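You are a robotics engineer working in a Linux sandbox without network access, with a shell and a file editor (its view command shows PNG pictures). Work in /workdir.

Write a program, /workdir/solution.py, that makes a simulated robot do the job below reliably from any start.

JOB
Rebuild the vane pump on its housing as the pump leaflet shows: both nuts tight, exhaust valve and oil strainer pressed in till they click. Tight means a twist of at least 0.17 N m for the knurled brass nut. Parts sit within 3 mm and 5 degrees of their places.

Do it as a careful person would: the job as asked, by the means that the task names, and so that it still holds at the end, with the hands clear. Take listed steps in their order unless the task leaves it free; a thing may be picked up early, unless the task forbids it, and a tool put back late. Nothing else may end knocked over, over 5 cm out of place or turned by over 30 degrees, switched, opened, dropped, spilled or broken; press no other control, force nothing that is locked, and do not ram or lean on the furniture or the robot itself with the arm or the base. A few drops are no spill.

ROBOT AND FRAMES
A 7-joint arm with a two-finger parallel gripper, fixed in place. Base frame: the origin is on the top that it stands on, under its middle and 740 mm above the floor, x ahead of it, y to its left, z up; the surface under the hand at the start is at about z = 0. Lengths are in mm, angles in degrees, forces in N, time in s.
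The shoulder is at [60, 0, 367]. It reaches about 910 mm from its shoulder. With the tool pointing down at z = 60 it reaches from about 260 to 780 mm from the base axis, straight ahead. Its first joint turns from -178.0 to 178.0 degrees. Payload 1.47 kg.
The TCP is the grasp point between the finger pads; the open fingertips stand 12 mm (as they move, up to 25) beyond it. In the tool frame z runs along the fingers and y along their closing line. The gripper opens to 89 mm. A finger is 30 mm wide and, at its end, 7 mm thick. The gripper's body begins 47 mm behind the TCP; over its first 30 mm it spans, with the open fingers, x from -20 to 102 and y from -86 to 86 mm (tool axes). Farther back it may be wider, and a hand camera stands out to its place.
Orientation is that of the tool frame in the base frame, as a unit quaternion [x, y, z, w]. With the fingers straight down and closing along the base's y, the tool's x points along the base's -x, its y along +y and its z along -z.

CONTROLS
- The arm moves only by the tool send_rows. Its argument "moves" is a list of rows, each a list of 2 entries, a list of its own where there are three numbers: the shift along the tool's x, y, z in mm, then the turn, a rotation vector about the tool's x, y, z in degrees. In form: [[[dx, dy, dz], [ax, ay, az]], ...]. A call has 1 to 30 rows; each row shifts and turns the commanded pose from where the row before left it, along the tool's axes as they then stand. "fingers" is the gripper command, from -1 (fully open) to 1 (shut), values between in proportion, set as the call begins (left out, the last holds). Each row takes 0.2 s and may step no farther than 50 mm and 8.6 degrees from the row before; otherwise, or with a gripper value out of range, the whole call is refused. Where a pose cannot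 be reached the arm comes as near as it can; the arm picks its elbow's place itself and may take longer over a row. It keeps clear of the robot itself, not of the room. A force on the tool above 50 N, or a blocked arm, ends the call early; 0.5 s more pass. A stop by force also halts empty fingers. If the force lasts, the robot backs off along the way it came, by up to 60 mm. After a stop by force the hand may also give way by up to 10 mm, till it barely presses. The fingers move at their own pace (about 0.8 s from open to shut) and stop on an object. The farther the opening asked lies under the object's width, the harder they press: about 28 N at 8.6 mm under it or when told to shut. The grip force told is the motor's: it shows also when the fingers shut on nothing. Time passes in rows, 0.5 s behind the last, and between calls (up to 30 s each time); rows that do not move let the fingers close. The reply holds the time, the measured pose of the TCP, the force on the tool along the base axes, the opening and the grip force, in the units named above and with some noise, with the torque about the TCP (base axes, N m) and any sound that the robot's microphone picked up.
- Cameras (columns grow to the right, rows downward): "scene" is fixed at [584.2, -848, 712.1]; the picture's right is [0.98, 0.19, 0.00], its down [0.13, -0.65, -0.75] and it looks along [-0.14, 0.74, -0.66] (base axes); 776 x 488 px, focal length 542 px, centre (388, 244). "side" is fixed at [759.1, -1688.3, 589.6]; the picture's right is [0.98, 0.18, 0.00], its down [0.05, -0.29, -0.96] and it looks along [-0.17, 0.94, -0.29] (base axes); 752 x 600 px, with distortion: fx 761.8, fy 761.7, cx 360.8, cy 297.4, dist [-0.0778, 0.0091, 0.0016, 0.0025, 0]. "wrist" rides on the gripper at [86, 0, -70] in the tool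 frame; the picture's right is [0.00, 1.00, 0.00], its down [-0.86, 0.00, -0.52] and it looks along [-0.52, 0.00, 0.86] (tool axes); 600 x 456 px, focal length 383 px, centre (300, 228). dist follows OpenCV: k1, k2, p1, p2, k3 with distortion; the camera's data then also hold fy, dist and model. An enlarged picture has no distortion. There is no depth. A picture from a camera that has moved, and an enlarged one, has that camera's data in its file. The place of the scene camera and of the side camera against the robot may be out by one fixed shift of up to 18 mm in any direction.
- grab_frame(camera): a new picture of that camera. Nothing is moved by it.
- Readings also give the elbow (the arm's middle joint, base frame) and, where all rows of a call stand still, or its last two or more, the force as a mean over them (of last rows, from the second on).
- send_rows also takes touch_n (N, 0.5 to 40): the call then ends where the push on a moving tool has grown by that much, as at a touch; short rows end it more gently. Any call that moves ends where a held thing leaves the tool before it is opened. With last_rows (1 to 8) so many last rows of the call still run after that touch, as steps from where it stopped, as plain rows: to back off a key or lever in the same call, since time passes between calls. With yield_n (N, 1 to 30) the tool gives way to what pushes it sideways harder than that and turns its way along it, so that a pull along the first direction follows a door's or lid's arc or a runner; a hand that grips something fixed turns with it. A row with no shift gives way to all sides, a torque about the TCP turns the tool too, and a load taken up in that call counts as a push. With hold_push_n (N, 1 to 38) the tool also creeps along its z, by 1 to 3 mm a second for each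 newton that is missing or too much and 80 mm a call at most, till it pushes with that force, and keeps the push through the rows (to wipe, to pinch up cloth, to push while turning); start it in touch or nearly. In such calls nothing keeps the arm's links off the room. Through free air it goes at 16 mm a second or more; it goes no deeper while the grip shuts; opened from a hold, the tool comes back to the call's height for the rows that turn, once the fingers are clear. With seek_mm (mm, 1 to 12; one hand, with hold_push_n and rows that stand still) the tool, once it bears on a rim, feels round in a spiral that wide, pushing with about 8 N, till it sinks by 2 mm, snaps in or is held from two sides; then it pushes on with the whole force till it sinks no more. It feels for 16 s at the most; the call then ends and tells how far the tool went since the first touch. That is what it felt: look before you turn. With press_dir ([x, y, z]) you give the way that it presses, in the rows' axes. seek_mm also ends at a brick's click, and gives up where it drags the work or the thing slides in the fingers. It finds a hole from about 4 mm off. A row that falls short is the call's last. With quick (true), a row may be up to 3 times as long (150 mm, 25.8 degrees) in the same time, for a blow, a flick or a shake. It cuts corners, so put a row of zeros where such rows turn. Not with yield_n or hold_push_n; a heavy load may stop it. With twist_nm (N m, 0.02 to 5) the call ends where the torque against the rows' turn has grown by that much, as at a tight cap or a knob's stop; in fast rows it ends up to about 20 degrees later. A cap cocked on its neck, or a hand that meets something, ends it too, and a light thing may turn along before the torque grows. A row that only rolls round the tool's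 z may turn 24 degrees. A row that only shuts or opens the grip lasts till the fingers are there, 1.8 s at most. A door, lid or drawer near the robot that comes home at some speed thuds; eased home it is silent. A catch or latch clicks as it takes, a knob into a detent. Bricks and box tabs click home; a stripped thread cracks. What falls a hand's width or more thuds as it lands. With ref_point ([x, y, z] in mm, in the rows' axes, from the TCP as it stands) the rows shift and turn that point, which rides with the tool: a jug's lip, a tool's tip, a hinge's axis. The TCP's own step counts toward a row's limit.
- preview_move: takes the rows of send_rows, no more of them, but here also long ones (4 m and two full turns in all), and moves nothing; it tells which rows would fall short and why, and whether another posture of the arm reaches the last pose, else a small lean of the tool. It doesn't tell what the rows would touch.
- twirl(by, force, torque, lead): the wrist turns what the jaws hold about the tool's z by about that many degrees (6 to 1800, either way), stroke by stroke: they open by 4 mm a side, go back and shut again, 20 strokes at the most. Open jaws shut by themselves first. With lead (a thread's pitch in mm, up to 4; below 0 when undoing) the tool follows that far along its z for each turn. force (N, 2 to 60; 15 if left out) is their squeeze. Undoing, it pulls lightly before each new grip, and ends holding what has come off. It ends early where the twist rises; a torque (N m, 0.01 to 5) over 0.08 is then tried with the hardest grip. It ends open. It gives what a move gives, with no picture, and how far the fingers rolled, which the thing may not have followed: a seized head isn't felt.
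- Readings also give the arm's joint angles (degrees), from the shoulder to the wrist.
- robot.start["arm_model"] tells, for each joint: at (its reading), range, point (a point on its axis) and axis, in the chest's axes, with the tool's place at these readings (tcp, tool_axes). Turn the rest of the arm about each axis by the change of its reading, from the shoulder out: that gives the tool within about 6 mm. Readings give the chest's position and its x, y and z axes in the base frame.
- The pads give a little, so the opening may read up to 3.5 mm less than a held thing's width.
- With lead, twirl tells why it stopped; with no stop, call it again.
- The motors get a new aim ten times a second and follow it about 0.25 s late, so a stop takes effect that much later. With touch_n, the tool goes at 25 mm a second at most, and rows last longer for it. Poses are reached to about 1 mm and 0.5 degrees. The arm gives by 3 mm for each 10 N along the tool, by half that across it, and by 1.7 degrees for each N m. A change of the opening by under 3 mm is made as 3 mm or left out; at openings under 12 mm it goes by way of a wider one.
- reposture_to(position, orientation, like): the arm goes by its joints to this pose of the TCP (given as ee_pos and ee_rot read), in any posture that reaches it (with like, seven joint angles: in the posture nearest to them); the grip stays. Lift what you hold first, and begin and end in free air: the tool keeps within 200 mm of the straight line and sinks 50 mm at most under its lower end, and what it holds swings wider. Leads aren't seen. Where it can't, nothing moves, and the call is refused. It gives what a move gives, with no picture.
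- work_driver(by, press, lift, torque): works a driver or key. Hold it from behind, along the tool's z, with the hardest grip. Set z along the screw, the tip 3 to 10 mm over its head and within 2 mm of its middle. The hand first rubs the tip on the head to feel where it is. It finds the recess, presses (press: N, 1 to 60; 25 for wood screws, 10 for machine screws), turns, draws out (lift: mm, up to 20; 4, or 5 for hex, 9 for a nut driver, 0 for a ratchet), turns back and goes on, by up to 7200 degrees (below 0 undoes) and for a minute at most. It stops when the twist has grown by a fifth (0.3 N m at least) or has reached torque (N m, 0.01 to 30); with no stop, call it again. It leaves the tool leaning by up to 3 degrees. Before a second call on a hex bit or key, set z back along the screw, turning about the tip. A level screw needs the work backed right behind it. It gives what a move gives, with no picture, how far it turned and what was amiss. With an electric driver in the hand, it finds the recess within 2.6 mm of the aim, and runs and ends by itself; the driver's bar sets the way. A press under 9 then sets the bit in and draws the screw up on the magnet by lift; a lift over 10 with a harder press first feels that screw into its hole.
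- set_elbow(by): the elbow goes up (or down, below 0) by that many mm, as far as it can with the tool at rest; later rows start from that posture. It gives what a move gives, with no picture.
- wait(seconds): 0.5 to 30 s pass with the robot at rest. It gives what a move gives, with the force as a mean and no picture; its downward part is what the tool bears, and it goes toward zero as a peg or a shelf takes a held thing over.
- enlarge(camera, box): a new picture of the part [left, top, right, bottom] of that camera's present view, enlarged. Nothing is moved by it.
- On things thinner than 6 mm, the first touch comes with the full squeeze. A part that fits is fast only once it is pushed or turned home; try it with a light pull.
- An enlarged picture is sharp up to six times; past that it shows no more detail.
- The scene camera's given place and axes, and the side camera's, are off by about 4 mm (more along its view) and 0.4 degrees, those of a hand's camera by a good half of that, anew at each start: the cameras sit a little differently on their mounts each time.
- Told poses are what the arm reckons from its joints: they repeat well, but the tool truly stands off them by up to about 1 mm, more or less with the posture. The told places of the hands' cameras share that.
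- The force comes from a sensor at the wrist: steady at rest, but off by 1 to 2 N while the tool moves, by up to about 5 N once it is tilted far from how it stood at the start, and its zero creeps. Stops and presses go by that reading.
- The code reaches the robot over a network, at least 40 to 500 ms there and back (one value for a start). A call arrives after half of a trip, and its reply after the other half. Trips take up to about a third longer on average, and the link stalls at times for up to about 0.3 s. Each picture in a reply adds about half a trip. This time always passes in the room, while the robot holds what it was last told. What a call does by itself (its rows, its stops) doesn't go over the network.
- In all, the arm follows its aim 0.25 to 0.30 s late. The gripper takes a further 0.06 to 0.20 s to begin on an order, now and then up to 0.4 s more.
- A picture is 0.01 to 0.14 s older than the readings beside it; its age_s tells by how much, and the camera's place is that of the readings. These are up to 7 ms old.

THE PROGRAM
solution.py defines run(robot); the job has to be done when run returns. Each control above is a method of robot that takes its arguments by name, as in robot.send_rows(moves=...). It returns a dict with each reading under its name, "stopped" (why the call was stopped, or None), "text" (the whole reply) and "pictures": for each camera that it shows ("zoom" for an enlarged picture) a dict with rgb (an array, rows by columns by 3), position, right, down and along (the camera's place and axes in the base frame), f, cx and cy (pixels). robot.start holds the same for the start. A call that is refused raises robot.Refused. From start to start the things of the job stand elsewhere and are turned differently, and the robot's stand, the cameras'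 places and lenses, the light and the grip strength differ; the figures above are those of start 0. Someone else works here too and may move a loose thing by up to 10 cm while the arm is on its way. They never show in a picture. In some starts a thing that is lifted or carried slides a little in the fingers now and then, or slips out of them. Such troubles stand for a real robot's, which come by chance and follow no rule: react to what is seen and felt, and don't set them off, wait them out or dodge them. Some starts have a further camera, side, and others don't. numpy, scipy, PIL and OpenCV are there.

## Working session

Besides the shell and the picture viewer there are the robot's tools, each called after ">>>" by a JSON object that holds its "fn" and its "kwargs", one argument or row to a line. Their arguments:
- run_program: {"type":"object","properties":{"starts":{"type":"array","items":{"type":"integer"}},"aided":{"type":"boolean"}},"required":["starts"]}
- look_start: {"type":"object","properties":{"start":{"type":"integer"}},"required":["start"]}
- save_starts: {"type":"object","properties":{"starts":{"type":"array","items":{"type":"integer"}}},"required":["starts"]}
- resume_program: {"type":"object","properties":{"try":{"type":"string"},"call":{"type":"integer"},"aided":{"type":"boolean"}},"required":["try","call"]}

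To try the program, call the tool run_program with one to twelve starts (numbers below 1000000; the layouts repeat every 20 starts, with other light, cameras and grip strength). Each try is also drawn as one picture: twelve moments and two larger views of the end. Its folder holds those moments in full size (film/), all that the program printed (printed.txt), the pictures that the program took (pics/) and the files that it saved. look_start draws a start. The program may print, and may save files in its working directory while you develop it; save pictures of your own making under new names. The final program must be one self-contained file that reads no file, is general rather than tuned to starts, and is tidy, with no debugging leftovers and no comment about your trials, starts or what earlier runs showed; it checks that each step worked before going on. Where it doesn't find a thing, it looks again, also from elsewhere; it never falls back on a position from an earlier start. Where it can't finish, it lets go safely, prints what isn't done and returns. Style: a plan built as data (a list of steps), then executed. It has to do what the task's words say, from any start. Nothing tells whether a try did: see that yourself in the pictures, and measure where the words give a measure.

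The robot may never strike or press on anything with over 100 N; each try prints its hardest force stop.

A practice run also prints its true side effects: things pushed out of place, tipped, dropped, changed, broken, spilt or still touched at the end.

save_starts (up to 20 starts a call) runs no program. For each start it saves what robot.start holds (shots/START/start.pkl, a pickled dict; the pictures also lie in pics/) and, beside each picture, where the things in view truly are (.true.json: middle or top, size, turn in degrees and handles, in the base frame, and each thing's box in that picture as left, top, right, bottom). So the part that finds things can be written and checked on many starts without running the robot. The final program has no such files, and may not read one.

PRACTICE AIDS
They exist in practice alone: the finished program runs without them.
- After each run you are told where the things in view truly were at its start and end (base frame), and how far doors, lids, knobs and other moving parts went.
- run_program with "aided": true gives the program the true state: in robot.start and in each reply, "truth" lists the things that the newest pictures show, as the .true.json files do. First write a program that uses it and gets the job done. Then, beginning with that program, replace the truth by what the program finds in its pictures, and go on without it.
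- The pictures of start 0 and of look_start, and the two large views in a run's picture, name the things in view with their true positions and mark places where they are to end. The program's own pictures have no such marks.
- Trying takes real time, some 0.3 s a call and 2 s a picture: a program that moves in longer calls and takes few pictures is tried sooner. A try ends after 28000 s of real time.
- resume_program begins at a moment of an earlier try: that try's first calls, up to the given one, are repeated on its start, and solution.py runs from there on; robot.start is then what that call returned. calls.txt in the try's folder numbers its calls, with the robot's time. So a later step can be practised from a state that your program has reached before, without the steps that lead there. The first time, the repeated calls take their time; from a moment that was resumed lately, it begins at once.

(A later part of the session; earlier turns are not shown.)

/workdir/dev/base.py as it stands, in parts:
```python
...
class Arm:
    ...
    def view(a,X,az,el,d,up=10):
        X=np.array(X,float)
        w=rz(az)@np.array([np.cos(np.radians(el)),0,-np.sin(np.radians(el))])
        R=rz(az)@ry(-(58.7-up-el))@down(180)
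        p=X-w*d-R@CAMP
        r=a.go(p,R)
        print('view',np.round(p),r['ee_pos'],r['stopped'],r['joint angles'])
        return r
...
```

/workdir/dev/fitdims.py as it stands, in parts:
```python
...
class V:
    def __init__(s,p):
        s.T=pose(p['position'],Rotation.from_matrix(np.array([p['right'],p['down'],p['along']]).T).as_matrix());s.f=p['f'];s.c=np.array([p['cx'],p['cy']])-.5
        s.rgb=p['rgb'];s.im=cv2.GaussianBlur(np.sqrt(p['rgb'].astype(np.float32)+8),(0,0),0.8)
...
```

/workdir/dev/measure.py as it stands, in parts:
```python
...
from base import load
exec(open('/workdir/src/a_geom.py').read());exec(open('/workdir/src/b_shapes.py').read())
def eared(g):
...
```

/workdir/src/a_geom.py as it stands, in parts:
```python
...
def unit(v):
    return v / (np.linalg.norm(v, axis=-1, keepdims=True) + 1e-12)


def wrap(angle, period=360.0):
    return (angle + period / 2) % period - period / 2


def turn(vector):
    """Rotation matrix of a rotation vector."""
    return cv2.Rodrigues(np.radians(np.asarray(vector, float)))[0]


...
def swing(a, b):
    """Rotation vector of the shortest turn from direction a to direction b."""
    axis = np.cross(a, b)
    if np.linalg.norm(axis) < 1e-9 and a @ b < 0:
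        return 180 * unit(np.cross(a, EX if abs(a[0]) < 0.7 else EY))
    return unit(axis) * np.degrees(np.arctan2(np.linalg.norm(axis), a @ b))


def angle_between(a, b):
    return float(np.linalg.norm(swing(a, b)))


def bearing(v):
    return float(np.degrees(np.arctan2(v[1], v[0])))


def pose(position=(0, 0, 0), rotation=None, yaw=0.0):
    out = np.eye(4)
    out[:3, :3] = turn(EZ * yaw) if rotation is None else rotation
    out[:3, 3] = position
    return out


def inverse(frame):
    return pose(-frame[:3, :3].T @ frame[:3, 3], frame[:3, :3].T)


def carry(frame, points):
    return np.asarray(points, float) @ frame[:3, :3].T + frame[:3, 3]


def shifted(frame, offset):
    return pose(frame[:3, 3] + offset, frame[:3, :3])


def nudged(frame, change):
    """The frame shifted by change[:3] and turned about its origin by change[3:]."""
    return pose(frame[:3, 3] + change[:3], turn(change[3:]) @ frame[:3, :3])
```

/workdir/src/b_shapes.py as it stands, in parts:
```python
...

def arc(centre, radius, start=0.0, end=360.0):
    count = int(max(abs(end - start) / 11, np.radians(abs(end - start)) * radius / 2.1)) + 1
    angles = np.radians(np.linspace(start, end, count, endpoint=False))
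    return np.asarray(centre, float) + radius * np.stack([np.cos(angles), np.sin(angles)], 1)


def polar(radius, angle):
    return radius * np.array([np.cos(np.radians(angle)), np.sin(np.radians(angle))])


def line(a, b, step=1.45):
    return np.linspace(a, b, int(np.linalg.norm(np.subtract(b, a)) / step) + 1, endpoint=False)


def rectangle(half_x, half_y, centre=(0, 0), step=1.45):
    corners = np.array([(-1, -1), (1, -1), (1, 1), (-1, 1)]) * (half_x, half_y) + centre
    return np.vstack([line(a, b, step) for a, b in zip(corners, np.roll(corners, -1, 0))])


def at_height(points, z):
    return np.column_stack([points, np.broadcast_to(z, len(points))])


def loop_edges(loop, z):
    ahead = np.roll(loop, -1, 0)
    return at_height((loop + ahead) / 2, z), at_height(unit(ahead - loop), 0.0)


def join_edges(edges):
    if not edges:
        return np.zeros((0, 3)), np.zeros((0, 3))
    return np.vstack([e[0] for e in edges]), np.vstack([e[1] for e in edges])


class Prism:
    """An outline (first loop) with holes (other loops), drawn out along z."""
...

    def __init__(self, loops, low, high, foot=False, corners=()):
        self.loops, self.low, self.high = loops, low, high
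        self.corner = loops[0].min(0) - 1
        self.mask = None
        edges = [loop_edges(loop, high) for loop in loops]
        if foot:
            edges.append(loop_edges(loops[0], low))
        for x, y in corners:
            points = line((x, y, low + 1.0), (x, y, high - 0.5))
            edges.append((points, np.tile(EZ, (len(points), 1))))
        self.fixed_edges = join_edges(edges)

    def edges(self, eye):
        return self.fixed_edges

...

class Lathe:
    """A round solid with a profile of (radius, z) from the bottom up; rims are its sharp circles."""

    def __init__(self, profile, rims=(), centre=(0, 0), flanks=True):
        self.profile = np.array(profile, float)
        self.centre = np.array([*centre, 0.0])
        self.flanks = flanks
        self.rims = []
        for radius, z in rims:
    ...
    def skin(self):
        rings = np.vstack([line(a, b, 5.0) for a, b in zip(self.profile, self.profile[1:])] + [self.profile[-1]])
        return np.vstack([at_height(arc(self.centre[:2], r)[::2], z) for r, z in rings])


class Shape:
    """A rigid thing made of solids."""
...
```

```bash
cd /workdir
cat > src/c_parts.py <<'EOF'
# ---------------------------------------------------------------- the pump and its parts
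# The pump's frame stands on the bench under the shaft, with the studs on its -y side.
# A part's frame is upright when the part is assembled.

BODY_CENTRE = np.array([0.0, 3.75])
BODY_RADIUS = 40.8
STUDS = [(-50.05, -14.0), (50.05, -14.0)]
VALVE_PORT, STRAINER_PORT = (-21.0, 24.0), (21.0, 24.0)
STUD_TOP, SHAFT_TOP = 111.0, 89.0


def eared_outline():
    ear, radius = np.array(STUDS[1]), 8.85
    low, high = (BODY_CENTRE + polar(BODY_RADIUS, a) for a in (-34.3, -5.2))
    first, last = (wrap(bearing(p - ear) + side * np.degrees(np.arccos(radius / np.linalg.norm(p - ear))))
                   for p, side in ((low, 1), (high, -1)))
    half = np.vstack([arc(BODY_CENTRE, BODY_RADIUS, -90, -34.3), line(low, ear + polar(radius, first)),
                      arc(ear, radius, first, last), line(ear + polar(radius, last), high),
                      arc(BODY_CENTRE, BODY_RADIUS, -5.2, 90)])
    return np.vstack([half, [BODY_CENTRE + (0, BODY_RADIUS)], half[:0:-1] * (-1, 1)])


def eared(height, *holes):
    return Prism([eared_outline(), *holes, *(arc(stud, 3.6) for stud in STUDS)], 0, height)


def two_flats(radius, flat):
    angle = np.degrees(np.arccos(flat / radius))
    half = np.vstack([line(polar(radius, -angle), polar(radius, angle), 0.9), arc((0, 0), radius, angle, 180 - angle)])
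    return np.vstack([half, -half])


def rotor_shape(height):
    angle = np.degrees(np.arcsin(2.88 / 27))
    half = np.vstack([line(polar(27, -angle), (8.55, -2.88)), line((8.55, -2.88), (8.55, 2.88)),
                      line((8.55, 2.88), polar(27, angle)), arc((0, 0), 27, angle, 180 - angle)])
    return Shape(Prism([np.vstack([half, -half]), two_flats(7.5, 5.45)], 0, height))


def stud_solid(centre):
    return Lathe([(2.92, 34), (2.92, 92), (2.92, STUD_TOP - 2), (2, STUD_TOP)], [(2, STUD_TOP)], centre)


BASE = Prism([rectangle(75, 57.5, (0, 2.3), 5.0)], 0, 8)
HOUSING = Shape(Prism([eared_outline(), arc((0, 0), 13.15)], 8, 34), BASE, *map(stud_solid, STUDS),
                Lathe([(5, 34), (5, 85), (3, SHAFT_TOP)], [(3, SHAFT_TOP)], flanks=False))
SHAFT = Shape(Prism([two_flats(7.05, 5.05)], 34, 85), Lathe([(5, 85), (3, SHAFT_TOP)], flanks=False))
TRAY = Shape(Prism([rectangle(130, 54, step=4.0)], 0, 12))
LEAFLET_WIDTH, LEAFLET_SLOPE, LEAFLET_FOOT = 428.0, np.array([0.0, 148.0, 268.0]), 194.0


class Grip:
    """A way to hold a part.

    point has to lie between the pads, from least to depth behind the fingertips. ways are the
    closing directions, or None for any across the part's axis. gap is the room left at each
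    side on the way in. Grips that are not for fitting serve only to bring a part into reach.
    """

    def __init__(self, point, width, least, depth, ways=None, gap=5.0, offsets=(0,), fitting=True):
        self.point, self.width, self.least, self.depth = np.array(point, float), width, least, depth
        self.ways, self.gap, self.offsets, self.fitting = ways, gap, offsets, fitting


class Kind:
    """A sort of part.

    rests are the directions of its frame that can point up when it lies still: first the
    assembled one; from each other one it is turned over to the one before. twins are the turns
    about its middle that leave it the same. tint bounds its colour against the bench, as
    log ratios of red and of blue to green. circles are the radii by which it is spotted.
    """

    def __init__(self, name, shape, grips, tint, rests=(EZ,), twins=(), circles=(), centre=(0, 0), perch=0.0):
        self.name, self.shape, self.grips, self.tint = name, shape, grips, np.array(tint)
        self.rests, self.circles, self.perch = [unit(np.array(r, float)) for r in rests], circles, perch
        self.round = isinstance(shape.solids[0], Lathe)
        self.face = np.array([*centre, shape.solids[0].skin()[:, 2].max()])
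        about = pose((0, 0, shape.middle[2]))
        self.twins = [np.eye(4)] + [about @ pose(rotation=turn(180 * axis)) @ inverse(about) for axis in twins]

    def resting(self, rest, middle, floor, yaw=0.0):
        """The pose in which the part lies on a floor of that height."""
        return self.grounded(turn(EZ * yaw) @ turn(swing(self.rests[rest], EZ)), middle, floor)

    def grounded(self, rotation, middle, floor):
        position = np.array([*middle[:2], 0.0]) - rotation @ self.shape.middle
        position[2] = floor - (self.shape.skin @ rotation[2]).min()
        return pose(position, rotation)

    def rest_of(self, frame):
        """The rest nearest to this pose, and the angle by which the pose is off it."""
        ups = [(frame @ twin)[2, :3] for twin in self.twins]
        if self.round:
            ups = [np.array([np.hypot(*up[:2]), 0, up[2]]) for up in ups]
        errors = [min(angle_between(rest, up) for up in ups) for rest in self.rests]
        return int(np.argmin(errors)), min(errors)


def leaning(angle):
    return turn(EY * angle) @ EZ


def level_ways(angles):
    return [np.array([*polar(1, a), 0.0]) for a in angles]


STEEL = [(-0.03, 0.42), (-0.1, 0.45)]
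ANYWHERE = (0, 4, -4, 8, -8, 11, -11)
BETWEEN_EARS = level_ways([90, 80, 100, 70, 110, 60, 120, 52, 128])


def rotor_kind(name, height):
    grip = Grip((0, 0, height - 4), 54, 3, 8, level_ways(range(90, 270, 10)))
    return Kind(name, rotor_shape(height), [grip], STEEL, (EZ, EY), (EX, EY, EZ), circles=[27])


def ring_kind(name, height):
    grips = [Grip((*BODY_CENTRE, height - 4), 2 * BODY_RADIUS, 3, 9, BETWEEN_EARS)]
    grips += [Grip((*(BODY_CENTRE + polar(34.4, a)), height - 4), 13, 3, 14, level_ways([a]), fitting=False)
              for a in (20, 40, 60, 90, 120, 140, 160, 240, 270, 300)]
    return Kind(name, Shape(eared(height, arc(BODY_CENTRE, 31.7))), grips, STEEL, twins=[EY],
                circles=[BODY_RADIUS], centre=BODY_CENTRE)


def vane_kind(name, height, tint):
    grips = [Grip((0, 0, height - 3.5), 5, 2, 3.5, [EY], 4, ANYWHERE),
             Grip((0, 0, height / 2), 5, 1, 4, [EY], 4, ANYWHERE, fitting=False),
             Grip((0, 0, height / 2), height, 1, 4, [EZ], 3, ANYWHERE, fitting=False)]
    grips += [Grip((0, y, z), 20, 1.5, 4, [EX], 3, ANYWHERE + (12.5, -12.5), fitting=False)
              for y in (-2, 2) for z in (4, height / 2, height - 4)]
    return Kind(name, Shape(Block(10, 2.5, height, 0.6)), grips, tint, (EZ, EY, EX), (EX, EY, EZ))


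SEAL = Kind("shaft seal", Shape(Lathe([(12.45, 0), (12.45, 5.7)], [(12.45, 0), (12.45, 5.7), (7.55, 5.7)])),
            [Grip((0, 0, 4.5), 24.9, 1.5, 2.6)], [(0.42, 1.6), (-1.4, -0.08)], twins=[EX],
            circles=[12.45, 7.55], perch=20)
TALL_ROTOR, SHORT_ROTOR = rotor_kind("tall rotor", 25.8), rotor_kind("short rotor", 15.8)
TALL_RING, SHORT_RING = ring_kind("tall ring", 26), ring_kind("short ring", 16)
BROWN_VANE = vane_kind("brown vane", 25.3, [(0.45, 1.3), (-1.2, -0.05)])
GREEN_VANE = vane_kind("green vane", 15.3, [(-1.2, -0.1), (-0.9, 0.03)])
PLATE = Kind("middle plate", Shape(eared(6, arc((0, 0), 7.9), arc((0, 31), 3.5))),
             [Grip((*BODY_CENTRE, 4), 2 * BODY_RADIUS, 2, 3.3, BETWEEN_EARS, offsets=(0, 8, -8, 12, -12))],
             STEEL, twins=[EY], circles=[BODY_RADIUS], centre=BODY_CENTRE, perch=12)
COVER = Kind("end cover", Shape(eared(8, arc(VALVE_PORT, 3.55), arc(STRAINER_PORT, 4.55)),
                                Lathe([(12.5, 8), (12.5, 20), (10.5, 22)], flanks=False)),
             [Grip((0, 0, 17), 25, 3, 7.5, level_ways(range(90, 270, 15)), offsets=(0, 6, -6))],
             STEEL, circles=[BODY_RADIUS], centre=BODY_CENTRE)
WASHER = Kind("washer", Shape(Lathe([(9.03, 0), (9.03, 2)], [(9.03, 2), (3.32, 2)], flanks=False)),
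              [Grip((0, 0, 1.5), 18, 0.7, 2.7)], STEEL, twins=[EX], circles=[9.03, 3.32], perch=20)
NUT = Kind("knurled nut", Shape(Lathe([(7, 0), (7, 4.99), (12.5, 5), (12.5, 15)], [(12.5, 15), (3.32, 15)])),
           [Grip((0, 0, 11), 25, 2.5, 5, offsets=ANYWHERE)], [(0.15, 0.75), (-2.5, -0.15)], (EZ, EX, -EZ),
           circles=[12.5, 3.32])
VALVE = Kind("exhaust valve",
             Shape(Lathe([(2.1, -7), (3.12, -5.8), (3.12, -0.01), (9.8, 0), (9.8, 2), (6, 5), (6, 15.4),
                          (5.55, 16.45), (4.5, 16.9)], [(2.1, -7), (9.8, 0), (9.8, 2), (6, 5), (5.55, 16.45)])),
             [Grip((0, 0, 12), 12, 2.5, 6, gap=6, offsets=(0, 4, -4, 7, -7, 10.5, -10.5)),
              Grip((0, 0, 5), 25, 2.5, 6, [EZ], 4, ANYWHERE, fitting=False),
              Grip((0, 0, 1), 19.6, 2, 6, None, 4, ANYWHERE, fitting=False)],
             [(0.8, 3.0), (-0.4, 0.5)], (EZ, leaning(42.3), leaning(106), -EZ))
STRAINER = Kind("oil strainer",
                Shape(Lathe([(3.12, -7), (4.1, -5.8), (4.1, -0.01), (9, 0), (9, 3), (8.5, 3.01), (8.5, 23),
                             (9, 23.01), (9, 24.3), (8.3, 25)], [(3.12, -7), (9, 0), (9, 3), (9, 23), (8.5, 24.9)])),
                [Grip((0, 0, 18), 18, 3, 9, offsets=ANYWHERE), Grip((0, 0, 20.5), 18, 3, 9, offsets=ANYWHERE),
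                 Grip((0, 0, 12), 18, 3, 9, offsets=ANYWHERE, fitting=False),
                 Grip((0, 0, 9), 32, 2.5, 6, [EZ], 4, ANYWHERE, fitting=False)],
                [(0.1, 0.5), (-0.5, 0.35)], (EZ, EX, -EZ))
LOOKALIKES = [(TALL_ROTOR, SHORT_ROTOR), (TALL_RING, SHORT_RING, PLATE, COVER)]


EOF
python3 - <<'EOF'
s=open('/workdir/src/b_shapes.py').read()
s=s.replace('''    def __init__(self, loops, low, high, foot=False, corners=()):''','''    def __init__(self, loops, low, high):''')
s=s.replace('''        edges = [loop_edges(loop, high) for loop in loops]
        if foot:
            edges.append(loop_edges(loops[0], low))
        for x, y in corners:
            points = line((x, y, low + 1.0), (x, y, high - 0.5))
            edges.append((points, np.tile(EZ, (len(points), 1))))
        self.fixed_edges = join_edges(edges)
''','''        self.top_edges = join_edges([loop_edges(loop, high) for loop in loops])
''').replace('return self.fixed_edges','return self.top_edges')
s=s.replace('''class Lathe:''','''class Block:
    """A box with chamfered edges, standing on z = 0; it is recognised by its outline."""

    def __init__(self, half_x, half_y, height, chamfer):
        self.half, self.centre = np.array([half_x, half_y, height / 2]), EZ * height / 2
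        self.chamfer = chamfer
        self.corners = self.centre + np.vstack([CORNERS * (self.half - chamfer * (1 - axis)) for axis in np.eye(3)])

    def edges(self, eye):
        local = (self.corners - eye) @ turn(swing(EZ, unit(self.centre - eye)))
        hull = self.corners[cv2.convexHull(np.float32(local[:, :2] / local[:, 2:]), returnPoints=False)[:, 0]]
        sides = [(line(a, b, 0.9)[1:], unit(b - a)) for a, b in zip(hull, np.roll(hull, -1, 0))]
        return join_edges([(points, np.tile(way, (len(points), 1))) for points, way in sides])

    def inside(self, points):
        return (abs(points - self.centre) < self.half - self.chamfer).all(-1)

    def skin(self):
        outline = rectangle(*self.half[:2], step=3.0)
        return np.vstack([at_height(outline, z) for z in np.linspace(0, 2 * self.half[2], 7)])


class Lathe:''')
s=s.replace('''def arc(centre''','''CORNERS = np.array([(x, y, z) for x in (-1, 1) for y in (-1, 1) for z in (-1, 1)], float)


def arc(centre''',1)
s=s.replace("arc(self.centre[:2], r)[::2], z)","arc(self.centre[:2], r), z)")
open('/workdir/src/b_shapes.py','w').write(s)
EOF
cat > src/d_hand.py <<'EOF'
# ---------------------------------------------------------------- the robot's body

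FULL_OPENING = 88.9
FINGER_HALF_WIDTH = 15.0
CAMERA = pose((85.5, 0, -70.6), np.array([[0, -0.8557, -0.5175], [1, 0, 0], [0, -0.5175, 0.8557]]))


def tip_length(opening):
    """How far the fingertips stand beyond the TCP; the fingers swing on 55 mm links."""
    return float(np.sqrt(55 ** 2 - (opening / 2 - 9) ** 2) - 30)


class Hand:
    """The gripper at one opening, as boxes in the tool frame."""

    def __init__(self, opening):
        tip, pad = tip_length(opening), opening / 2
        finger = [(-15, 15, pad, pad + 7, tip - 20, tip), (-15.5, 15.5, pad, pad + 14, tip - 42, tip - 17),
                  (-20, 20, pad, pad + 27, tip - 62, tip - 36), (-18, 18, pad, pad + 43, -90, tip - 50)]
        body = [(-24, 24, -54, 54, -77, -47), (-38, 38, -54, 54, -150, -64), (-57, -30, -18, 18, -118, -76),
                (68, 104, -18, 18, -92, -52), (30, 80, -8, 8, -122, -75)]
        boxes = np.array(finger + [(a, b, -d, -c, e, f) for a, b, c, d, e, f in finger] + body)
        self.centres, self.halves = (boxes[:, 1::2] + boxes[:, ::2]) / 2, (boxes[:, 1::2] - boxes[:, ::2]) / 2
        self.corners = (self.centres[:, None] + self.halves[:, None] * CORNERS).reshape(-1, 3)

    def distance(self, points):
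        """Distance of each point from the hand, below zero inside."""
        beyond = abs(points[:, None] - self.centres) - self.halves
        return (np.linalg.norm(beyond.clip(0), axis=2) + beyond.max(2).clip(None, 0)).min(1)

    def hides(self, points, eye):
        """For each point, whether a finger lies between it and the eye, or nearly."""
        centres, halves = self.centres[:8], self.halves[:8] + 0.7
        way = (eye - points)[:, None] + 1e-9
        a, b = (centres - halves - points[:, None]) / way, (centres + halves - points[:, None]) / way
        return (np.minimum(a, b).max(2).clip(0) < np.maximum(a, b).min(2).clip(None, 1)).any(1)


EOF
cat > src/e_vision.py <<'EOF'
# ---------------------------------------------------------------- pictures

def log_colour(rgb):
    """Logarithms of red / green, blue / green and green."""
    red, green, blue = np.moveaxis(np.log(rgb.astype(np.float32) + 6), -1, 0)
    return np.dstack([red - green, blue - green, green])


class Camera:
    """What is learnt of a camera: the error of its told pose, and the bench's colour in it."""

    def __init__(self, picture):
        self.error = np.zeros(6)
        colours = log_colour(cv2.blur(picture["rgb"], (5, 5)))[::4, ::4].reshape(-1, 3)
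        greenish = (colours[:, :2] < -0.1).all(1) & (colours[:, 0] < np.percentile(colours[:, 0], 8) + 0.08)
        self.bench = np.median(colours[greenish] if greenish.any() else colours, 0)[:2]


class View:
    """One picture. screens are the (solid, pose) pairs known to stand in its way."""

    def __init__(self, picture, camera, screens=()):
        axes = np.column_stack([picture[key] for key in ("right", "down", "along")])
        self.told = pose(picture["position"], Rotation.from_matrix(axes).as_matrix())
        self.camera, self.screens = camera, list(screens)
        self.focal, self.centre = picture["f"], np.array([picture["cx"], picture["cy"]]) - 0.5
        self.rgb = np.ascontiguousarray(picture["rgb"])
        self.size = np.array(self.rgb.shape[1::-1])
        self.tone = cv2.GaussianBlur(np.sqrt(self.rgb.astype(np.float32) + 8), (0, 0), 0.8)
        self.grain = float(np.median(np.linalg.norm(self.tone[::3, 2:] - self.tone[::3, :-2], axis=2)))
        self.colour = log_colour(cv2.GaussianBlur(self.rgb, (0, 0), 1.0))
        self.colour[..., :2] -= camera.bench
        self.fields = {}

    @property
    def frame(self):
        return self.told @ nudged(np.eye(4), self.camera.error)

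    @property
    def eye(self):
        return self.frame[:3, 3]

    def project(self, points):
        local = carry(inverse(self.frame), points)
        return local[..., :2] / local[..., 2:].clip(1e-3) * self.focal + self.centre

    def ground(self, pixels, height=0.0):
        """Where the rays of these pixels meet a level plane."""
        flat = (np.asarray(pixels, float) - self.centre) / self.focal
        rays = np.concatenate([flat, np.ones_like(flat[..., :1])], -1) @ self.frame[:3, :3].T
        return self.eye + rays * (height - self.eye[2]) / rays[..., 2:].clip(None, -1e-3)

    def scale(self, point):
        """Pixels to the millimetre at a point."""
        return self.focal / max(carry(inverse(self.frame), point)[2], 1.0)

    def holds(self, pixels, border=3):
        return ((pixels >= border) & (pixels <= self.size - 1 - border)).all(-1)

    def shows(self, points, border=3):
        seen = self.holds(self.project(points), border)
        for solid, frame in self.screens:
            back = inverse(frame)
            seen[seen] = ~solid.hides(carry(back, points[seen]), carry(back, self.eye))
        return seen

    def sample(self, image, points):
        cell = np.rint(self.project(points).clip(0, self.size - 1)).astype(int)
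        return image[cell[..., 1], cell[..., 0]]

    def tinted(self, tint):
        tint = np.asarray(tint)
        return ((self.colour[..., :2] > tint[:, 0]) & (self.colour[..., :2] < tint[:, 1])).all(2)

    def field(self, shrink):
        """Edge directions as double-angle vectors of length up to 1, in a picture shrunk that many times."""
        if shrink not in self.fields:
            tone = cv2.resize(self.tone, None, fx=1 / shrink, fy=1 / shrink, interpolation=cv2.INTER_AREA)
            gx, gy = cv2.Sobel(tone, -1, 1, 0) / 4, cv2.Sobel(tone, -1, 0, 1) / 4
            xx, yy, xy = (gx * gx).sum(2), (gy * gy).sum(2), (gx * gy).sum(2)
            field = np.dstack([xx - yy, 2 * xy]) / (xx + yy + max(0.7, 4 * self.grain) ** 2)[..., None]
            self.fields[shrink] = cv2.GaussianBlur(field, (0, 0), 0.7)
        return self.fields[shrink]

    def outline(self, shape, frame, exact=True):
        """The shape's edges that can be seen: their points, pixels and normals in the picture."""
        eye = carry(inverse(frame), self.eye)
        local, tangents = shape.edges(eye)
        points = carry(frame, local)
        if exact:
            seen = self.shows(points)
            seen[seen] = ~shape.hides(local[seen], eye)
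            points, tangents = points[seen], tangents[seen]
        pixels = self.project(points)
        along = unit(self.project(points + 0.1 * tangents @ frame[:3, :3].T) - pixels)
        return points, pixels, along[:, ::-1] * (1, -1)

    def edge_offsets(self, pixels, normals, reach):
        """Distance along each normal to the likeliest edge within reach, and that edge's weight."""
        steps = np.arange(-int(reach) - 2, int(reach) + 3.0)
        across = pixels[:, None] + steps[:, None] * normals[:, None]
        profile = 0
        for side in (-2, -1, 0, 1, 2):
            at = np.float32(across + side * (normals[:, ::-1] * (-1, 1))[:, None])
            profile = profile + cv2.remap(self.tone, at, None, cv2.INTER_LINEAR, borderMode=cv2.BORDER_REPLICATE) / 5
        slope = np.linalg.norm(profile[:, 2:] - profile[:, :-2], axis=2)
        before, here, after, steps = slope[:, :-2], slope[:, 1:-1], slope[:, 2:], steps[2:-2]
        peaks = here * ((here >= before) & (here >= after) & (here > max(0.25, 2.0 * self.grain)))
        best = np.arange(len(pixels)), (np.sqrt(peaks) * np.exp(-(steps / reach) ** 2)).argmax(1)
        fine = 0.5 * (before[best] - after[best]) / (before[best] - 2 * here[best] + after[best] - 1e-6)
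        return steps[best[1]] + fine.clip(-0.5, 0.5), np.minimum(peaks[best] / 1.2, 1.0)


# ---------------------------------------------------------------- fitting shapes to pictures

def edge_equations(view, shape, frame, reach):
    """Linear equations, in pixels, for a change of the shape's pose (6) and of the camera's error (6)."""
    points, pixels, normals = view.outline(shape, frame)
    if len(points) == 0:
        return np.zeros((0, 12)), np.zeros(0), np.zeros(0)
    offsets, weights = view.edge_offsets(pixels, normals, reach)
    local = carry(inverse(view.frame), points)
    pull = np.column_stack([normals, -(normals * local[:, :2]).sum(1) / local[:, 2]]) * view.focal / local[:, 2:]
    push = pull @ view.frame[:3, :3].T
    return np.hstack([push, np.radians(np.cross(points - frame[:3, 3], push)),
                      -pull, -np.radians(np.cross(local, pull))]), offsets, weights


def fit(views, shape, frame, slack, reach=2.0, camera_slack=None):
    """Moves a shape's pose till its edges lie on those of the pictures.

    slack says how far the pose may be out: six sizes (shift, turn) in base axes, or a matrix
    with such a change in each column. With camera_slack, the camera's error is fitted too.
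    """
    slack = np.diag(slack) if np.ndim(slack) == 1 else slack
    basis = np.zeros((12, 12))
    basis[:6, :6] = slack
    if camera_slack is not None:
        basis[6:, 6:] = np.diag(camera_slack)
    total = np.zeros(12)
    span = np.clip(reach * views[0].scale(frame[:3, 3]), 3, 45)
    for pixels in np.append(np.geomspace(span, 2.5, 3 + int(np.log2(span))), 2.5):
        parts = [edge_equations(view, shape, frame, pixels) for view in views]
        rows, offsets, weights = (np.concatenate(column) for column in zip(*parts))
        rows, step = rows @ basis, np.zeros(12)
        for width in np.geomspace(pixels / 2, max(0.6, pixels / 8), 5):
            trust = weights / (1 + ((offsets - rows @ step) / width) ** 2) / (1 + width) ** 2
            step = np.linalg.solve(rows.T * trust @ rows + np.eye(12), rows.T * trust @ offsets - total)
        total += step
        frame = nudged(frame, (basis @ step)[:6])
        views[0].camera.error += (basis @ step)[6:]
    return frame


def agreement(view, shape, frame, fewest=20):
    """The share of a shape's visible edges that the picture has in the same place."""
    points, pixels, normals = view.outline(shape, frame)
    if len(points) == 0:
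        return 0.0
    near = max(1.0, 0.25 * view.scale(frame[:3, 3]))
    offsets, weights = view.edge_offsets(pixels, normals, 2 * near + 1)
    return float(((abs(offsets) < near) * np.minimum(3 * weights, 1)).sum() / max(len(points), fewest))


def best_matches(view, shape, frames, span, count=3):
    """Slides each pose level by up to span; gives those whose edges match the picture best."""
    middle = carry(frames[0], shape.middle)
    scale = view.scale(middle)
    shrink = max(1, int(round(scale * (0.9 if shape.radius > 25 else 0.55))))
    field = view.field(shrink)
    steps = np.arange(-int(span * scale / shrink) - 1, int(span * scale / shrink) + 2)
    shifts = np.stack(np.meshgrid(steps, steps), -1).reshape(-1, 2)
    flat = isinstance(shape.solids[0], Prism)
    found = []
    for frame in frames:
        _, pixels, normals = view.outline(shape, frame, exact=not flat)
        if len(pixels) < 12:
            continue
        thin = len(pixels) // 110 + 1
        pixels, (nx, ny) = pixels[::thin], normals[::thin].T
        cells = np.rint((pixels + 0.5) / shrink - 0.5).astype(int) + shifts[:, None]
        cells = cells.clip(0, np.array(field.shape[1::-1]) - 1)
        scores = (field[cells[..., 1], cells[..., 0]] * np.stack([nx * nx - ny * ny, 2 * nx * ny], 1)).sum(2).mean(1)
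        middle = carry(frame, shape.middle)
        moved = view.ground(view.project(middle) + shrink * shifts[scores.argmax()], middle[2])
        found.append((scores.max(), shifted(frame, moved - middle)))
    return [frame for _, frame in sorted(found, key=lambda match: -match[0])[:count]]


def circle_centres(view, radii, height, count=6):
    """The likeliest centres of level, concentric circles with these radii."""
    cell = 1.0 if max(radii) > 20 else 0.6
    corners = view.ground(np.array([(0, 0), (1, 0), (0, 1), (1, 1)]) * view.size, height)[:, :2]
    middle = view.ground(view.size / 2, height)[:2]
    low, high = np.maximum(corners.min(0), middle - 300), np.minimum(corners.max(0), middle + 300)
    xs, ys = np.meshgrid(np.arange(low[0], high[0], cell), np.arange(low[1], high[1], cell))
    pixels = np.float32(view.project(np.dstack([xs, ys, np.full_like(xs, height)])))
    blur = max(0.1, 0.4 * cell * view.scale(np.append(middle, height)))
    tone = cv2.remap(cv2.GaussianBlur(view.tone, (0, 0), blur), pixels, None, cv2.INTER_LINEAR)
    gx, gy = cv2.Sobel(tone, -1, 1, 0) / 4, cv2.Sobel(tone, -1, 0, 1) / 4
    xx, yy, xy = (gx * gx).sum(2), (gy * gy).sum(2), (gx * gy).sum(2)
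    weight = np.float32(cv2.erode(np.uint8(view.holds(pixels)), np.ones((3, 3))) / (xx + yy + 0.6))
    steps = np.arange(-int(max(radii) / cell) - 3, int(max(radii) / cell) + 4)
    offset = steps + 1j * steps[:, None]
    kernel = sum(np.exp(-0.5 * (abs(offset) - r / cell) ** 2) / np.sqrt(r) for r in radii)
    kernel = kernel / kernel.sum() * np.exp(2j * np.angle(offset))
    response = (cv2.filter2D((xx - yy) * weight, -1, kernel.real, borderType=cv2.BORDER_CONSTANT)
                + cv2.filter2D(2 * xy * weight, -1, kernel.imag, borderType=cv2.BORDER_CONSTANT))
    peaks = (response == ndimage.maximum_filter(response, int(max(radii) / cell))) & (response > 0.2)
    order = np.argsort(-response[peaks])[:count]
    return at_height(np.column_stack([xs[peaks], ys[peaks]])[order], height)


def blob_centres(view, tint, height, count=8):
    """The centres of part-sized patches of a colour."""
    scale = view.scale(view.ground(view.size / 2, height))
    mask = cv2.morphologyEx(np.uint8(view.tinted(tint)), cv2.MORPH_OPEN, np.ones((int(2 * scale) + 1,) * 2))
    _, _, stats, centres = cv2.connectedComponentsWithStats(mask)
    found = []
    for stat, centre in zip(stats[1:], centres[1:]):
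        point = view.ground(centre, height)
        area = stat[cv2.CC_STAT_AREA] / view.scale(point) ** 2
        if 35 < area < 1100:
            found.append((abs(np.log(area / 330)), point))
    return [point for _, point in sorted(found, key=lambda blob: blob[0])[:count]]


def match_region(view, mask, inside, outside, around, span):
    """The level pose near a point that best puts the inside points on a mask and the others off it."""
    mask = cv2.GaussianBlur(np.float32(mask), (0, 0), 1.5)
    points = np.vstack([inside, outside])
    signs = np.concatenate([np.full(len(inside), 1 / len(inside)), np.full(len(outside), -1 / len(outside))])
    best = (-1.0, np.array([*around[:2], 0.0]), 0.0)
    for reach, step, yaws in ((span, 12, np.arange(0, 360, 6)), (15, 3, np.arange(-6, 6.1, 1))):
        steps = np.arange(-reach, reach + 1, step)
        places = best[1] + at_height(np.stack(np.meshgrid(steps, steps), -1).reshape(-1, 2), 0.0)
        for yaw in best[2] + yaws:
            scores = view.sample(mask, places[:, None] + points @ turn(EZ * yaw).T) @ signs
            if scores.max() > best[0]:
                best = (scores.max(), places[scores.argmax()], yaw)
    return pose(best[1], yaw=best[2]), best[0]


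WOOD = [(0.27, 0.62), (-0.5, -0.04)]
PAPER = [(0.1, 0.33), (0.03, 0.36)]
BENCH = [(-0.12, 0.075), (-0.13, 0.09)]


def find_tray(view, around, span):
    inside = np.vstack([rectangle(122, 46, step=30), rectangle(90, 15, step=40)])
    return match_region(view, view.tinted(WOOD), at_height(inside, 12), at_height(rectangle(140, 66, step=30), 6),
                        around, span)


def find_base(view, around, span):
    """The housing's wooden base, but for half a turn."""
    outside = np.vstack([at_height(rectangle(86, 69, step=30), 4), at_height(rectangle(22, 22, step=12), 34)])
    return match_region(view, view.tinted(WOOD), at_height(rectangle(68, 50, step=18), 8), outside, around, span)


def leaflet_outline(margin, step):
    slope = np.linalg.norm(LEAFLET_SLOPE)
    flat = rectangle(LEAFLET_WIDTH / 2 + margin, slope / 2 + margin, (0, slope / 2), step)
    return flat[:, :1] * EX + flat[:, 1:] * unit(LEAFLET_SLOPE)


def find_leaflet(view, around, span):
    bright = view.colour[..., 2] > np.median(view.colour[view.tinted(BENCH), 2]) + 0.25
    return match_region(view, view.tinted(PAPER) & bright, leaflet_outline(-9, 35), leaflet_outline(12, 35),
                        around, span)


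EOF
cat > dev/lib.py <<'EOF'
import glob as _g, pickle, json, time, sys
for _f in sorted(_g.glob('/workdir/src/[a-z]_*.py')): exec(compile(open(_f).read(),_f,'exec'))
def load(name):
    p=json.load(open(name+'.json'));p={k:(np.array(v) if isinstance(v,list) else v) for k,v in p.items()};p['rgb']=cv2.imread(name+'.png')[:,:,::-1].copy();return p
def dots(im,uv,c=(0,255,255),r=14):
    for u in uv:
        if abs(u).max()<5000: cv2.circle(im,tuple(np.int32(u*16)),r,c,-1,cv2.LINE_AA,4)
np.set_printoptions(precision=2,suppress=True,linewidth=200)
EOF
cat > dev/t_scene.py <<'EOF'
exec(open('/workdir/dev/lib.py').read())
ims=[]
for s in range(20):
    d=pickle.load(open(f'/workdir/shots/{s}/start.pkl','rb'));p=d['pictures']['scene'];v=View(p,Camera(p));t=time.time()
    B,b=find_base(v,d['ee_pos'],500);T,tt=find_tray(v,B[:3,3],400);L,l=find_leaflet(v,B[:3,3],420)
    rel=inverse(L)@B
    print(s,np.round([b,tt,l],2),B[:2,3],rel[:2,3],round(wrap(bearing(rel[:,0]),180)),round(time.time()-t,1))
    im=v.rgb[:,:,::-1].copy();dots(im,v.project(carry(B,BASE.top_edges[0])),r=24);dots(im,v.project(carry(T,TRAY.solids[0].top_edges[0])),(255,0,0),24);dots(im,v.project(carry(L,leaflet_outline(0,8))),(0,0,255),30)
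    ims.append(cv2.resize(im,None,fx=.42,fy=.42,interpolation=cv2.INTER_AREA))
cv2.imwrite('/workdir/v/a.png',np.vstack([np.hstack(ims[i:i+5]) for i in range(0,20,5)]))
EOF
python3 dev/t_scene.py
```

```text
0 [0.74 0.95 0.81] [366.3 -62. ] [ -22.57 -217.85] 2 3.9
1 [0.69 0.92 0.9 ] [432.9 -61.8] [ -88.35 -219.18] 4 3.5
2 [0.77 0.97 0.86] [412.8 248.8] [  21.71 -212.65] 2 3.6
3 [0.81 0.97 0.87] [413.5 -65. ] [   3.78 -216.34] 2 3.8
4 [0.79 0.98 0.81] [ 411.8 -102.5] [  60.47 -195.66] 4 3.3
5 [0.83 0.99 0.78] [435.8 -67.2] [  38.98 -204.53] -1 3.4
6 [0.63 0.9  0.92] [306.5 264.8] [  41.95 -204.12] 5 3.5
7 [0.82 0.85 0.89] [ 213.2 -410.3] [  -7.41 -191.95] -6 3.3
8 [0.65 0.91 0.9 ] [398.2 255.3] [   9.82 -213.81] -5 3.4
9 [0.8  0.8  0.95] [439.9 -85.5] [ -11.26 -206.  ] -2 3.5
10 [0.74 0.93 0.93] [424.1 -61.5] [   4.99 -202.37] -5 3.3
11 [0.74 0.92 0.91] [399.8 257.7] [   0. -213.] -2 3.4
12 [0.81 0.98 0.73] [409.1 110.6] [  45.82 -218.23] 3 3.4
13 [0.83 0.98 0.82] [399.5 -85. ] [   4.24 -207.89] 2 3.5
14 [0.82 0.97 0.79] [432.2 -61.1] [  -5.06 -205.72] 0 3.4
15 [0.79 0.98 0.89] [445.2 -68.5] [  23.33 -201.53] 2 3.5
16 [0.84 0.98 0.81] [429.2 -70.8] [ -69.19 -196.11] 1 3.6
17 [0.76 0.95 0.85] [ 263.7 -401.1] [ -17.14 -212.39] -4 3.4
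18 [0.76 0.84 0.88] [352.8 -66.8] [ -23.98 -206.22] -1 3.4
19 [0.76 0.95 0.76] [ 250.9 -252.2] [  41.33 -210.75] 0 3.6
```

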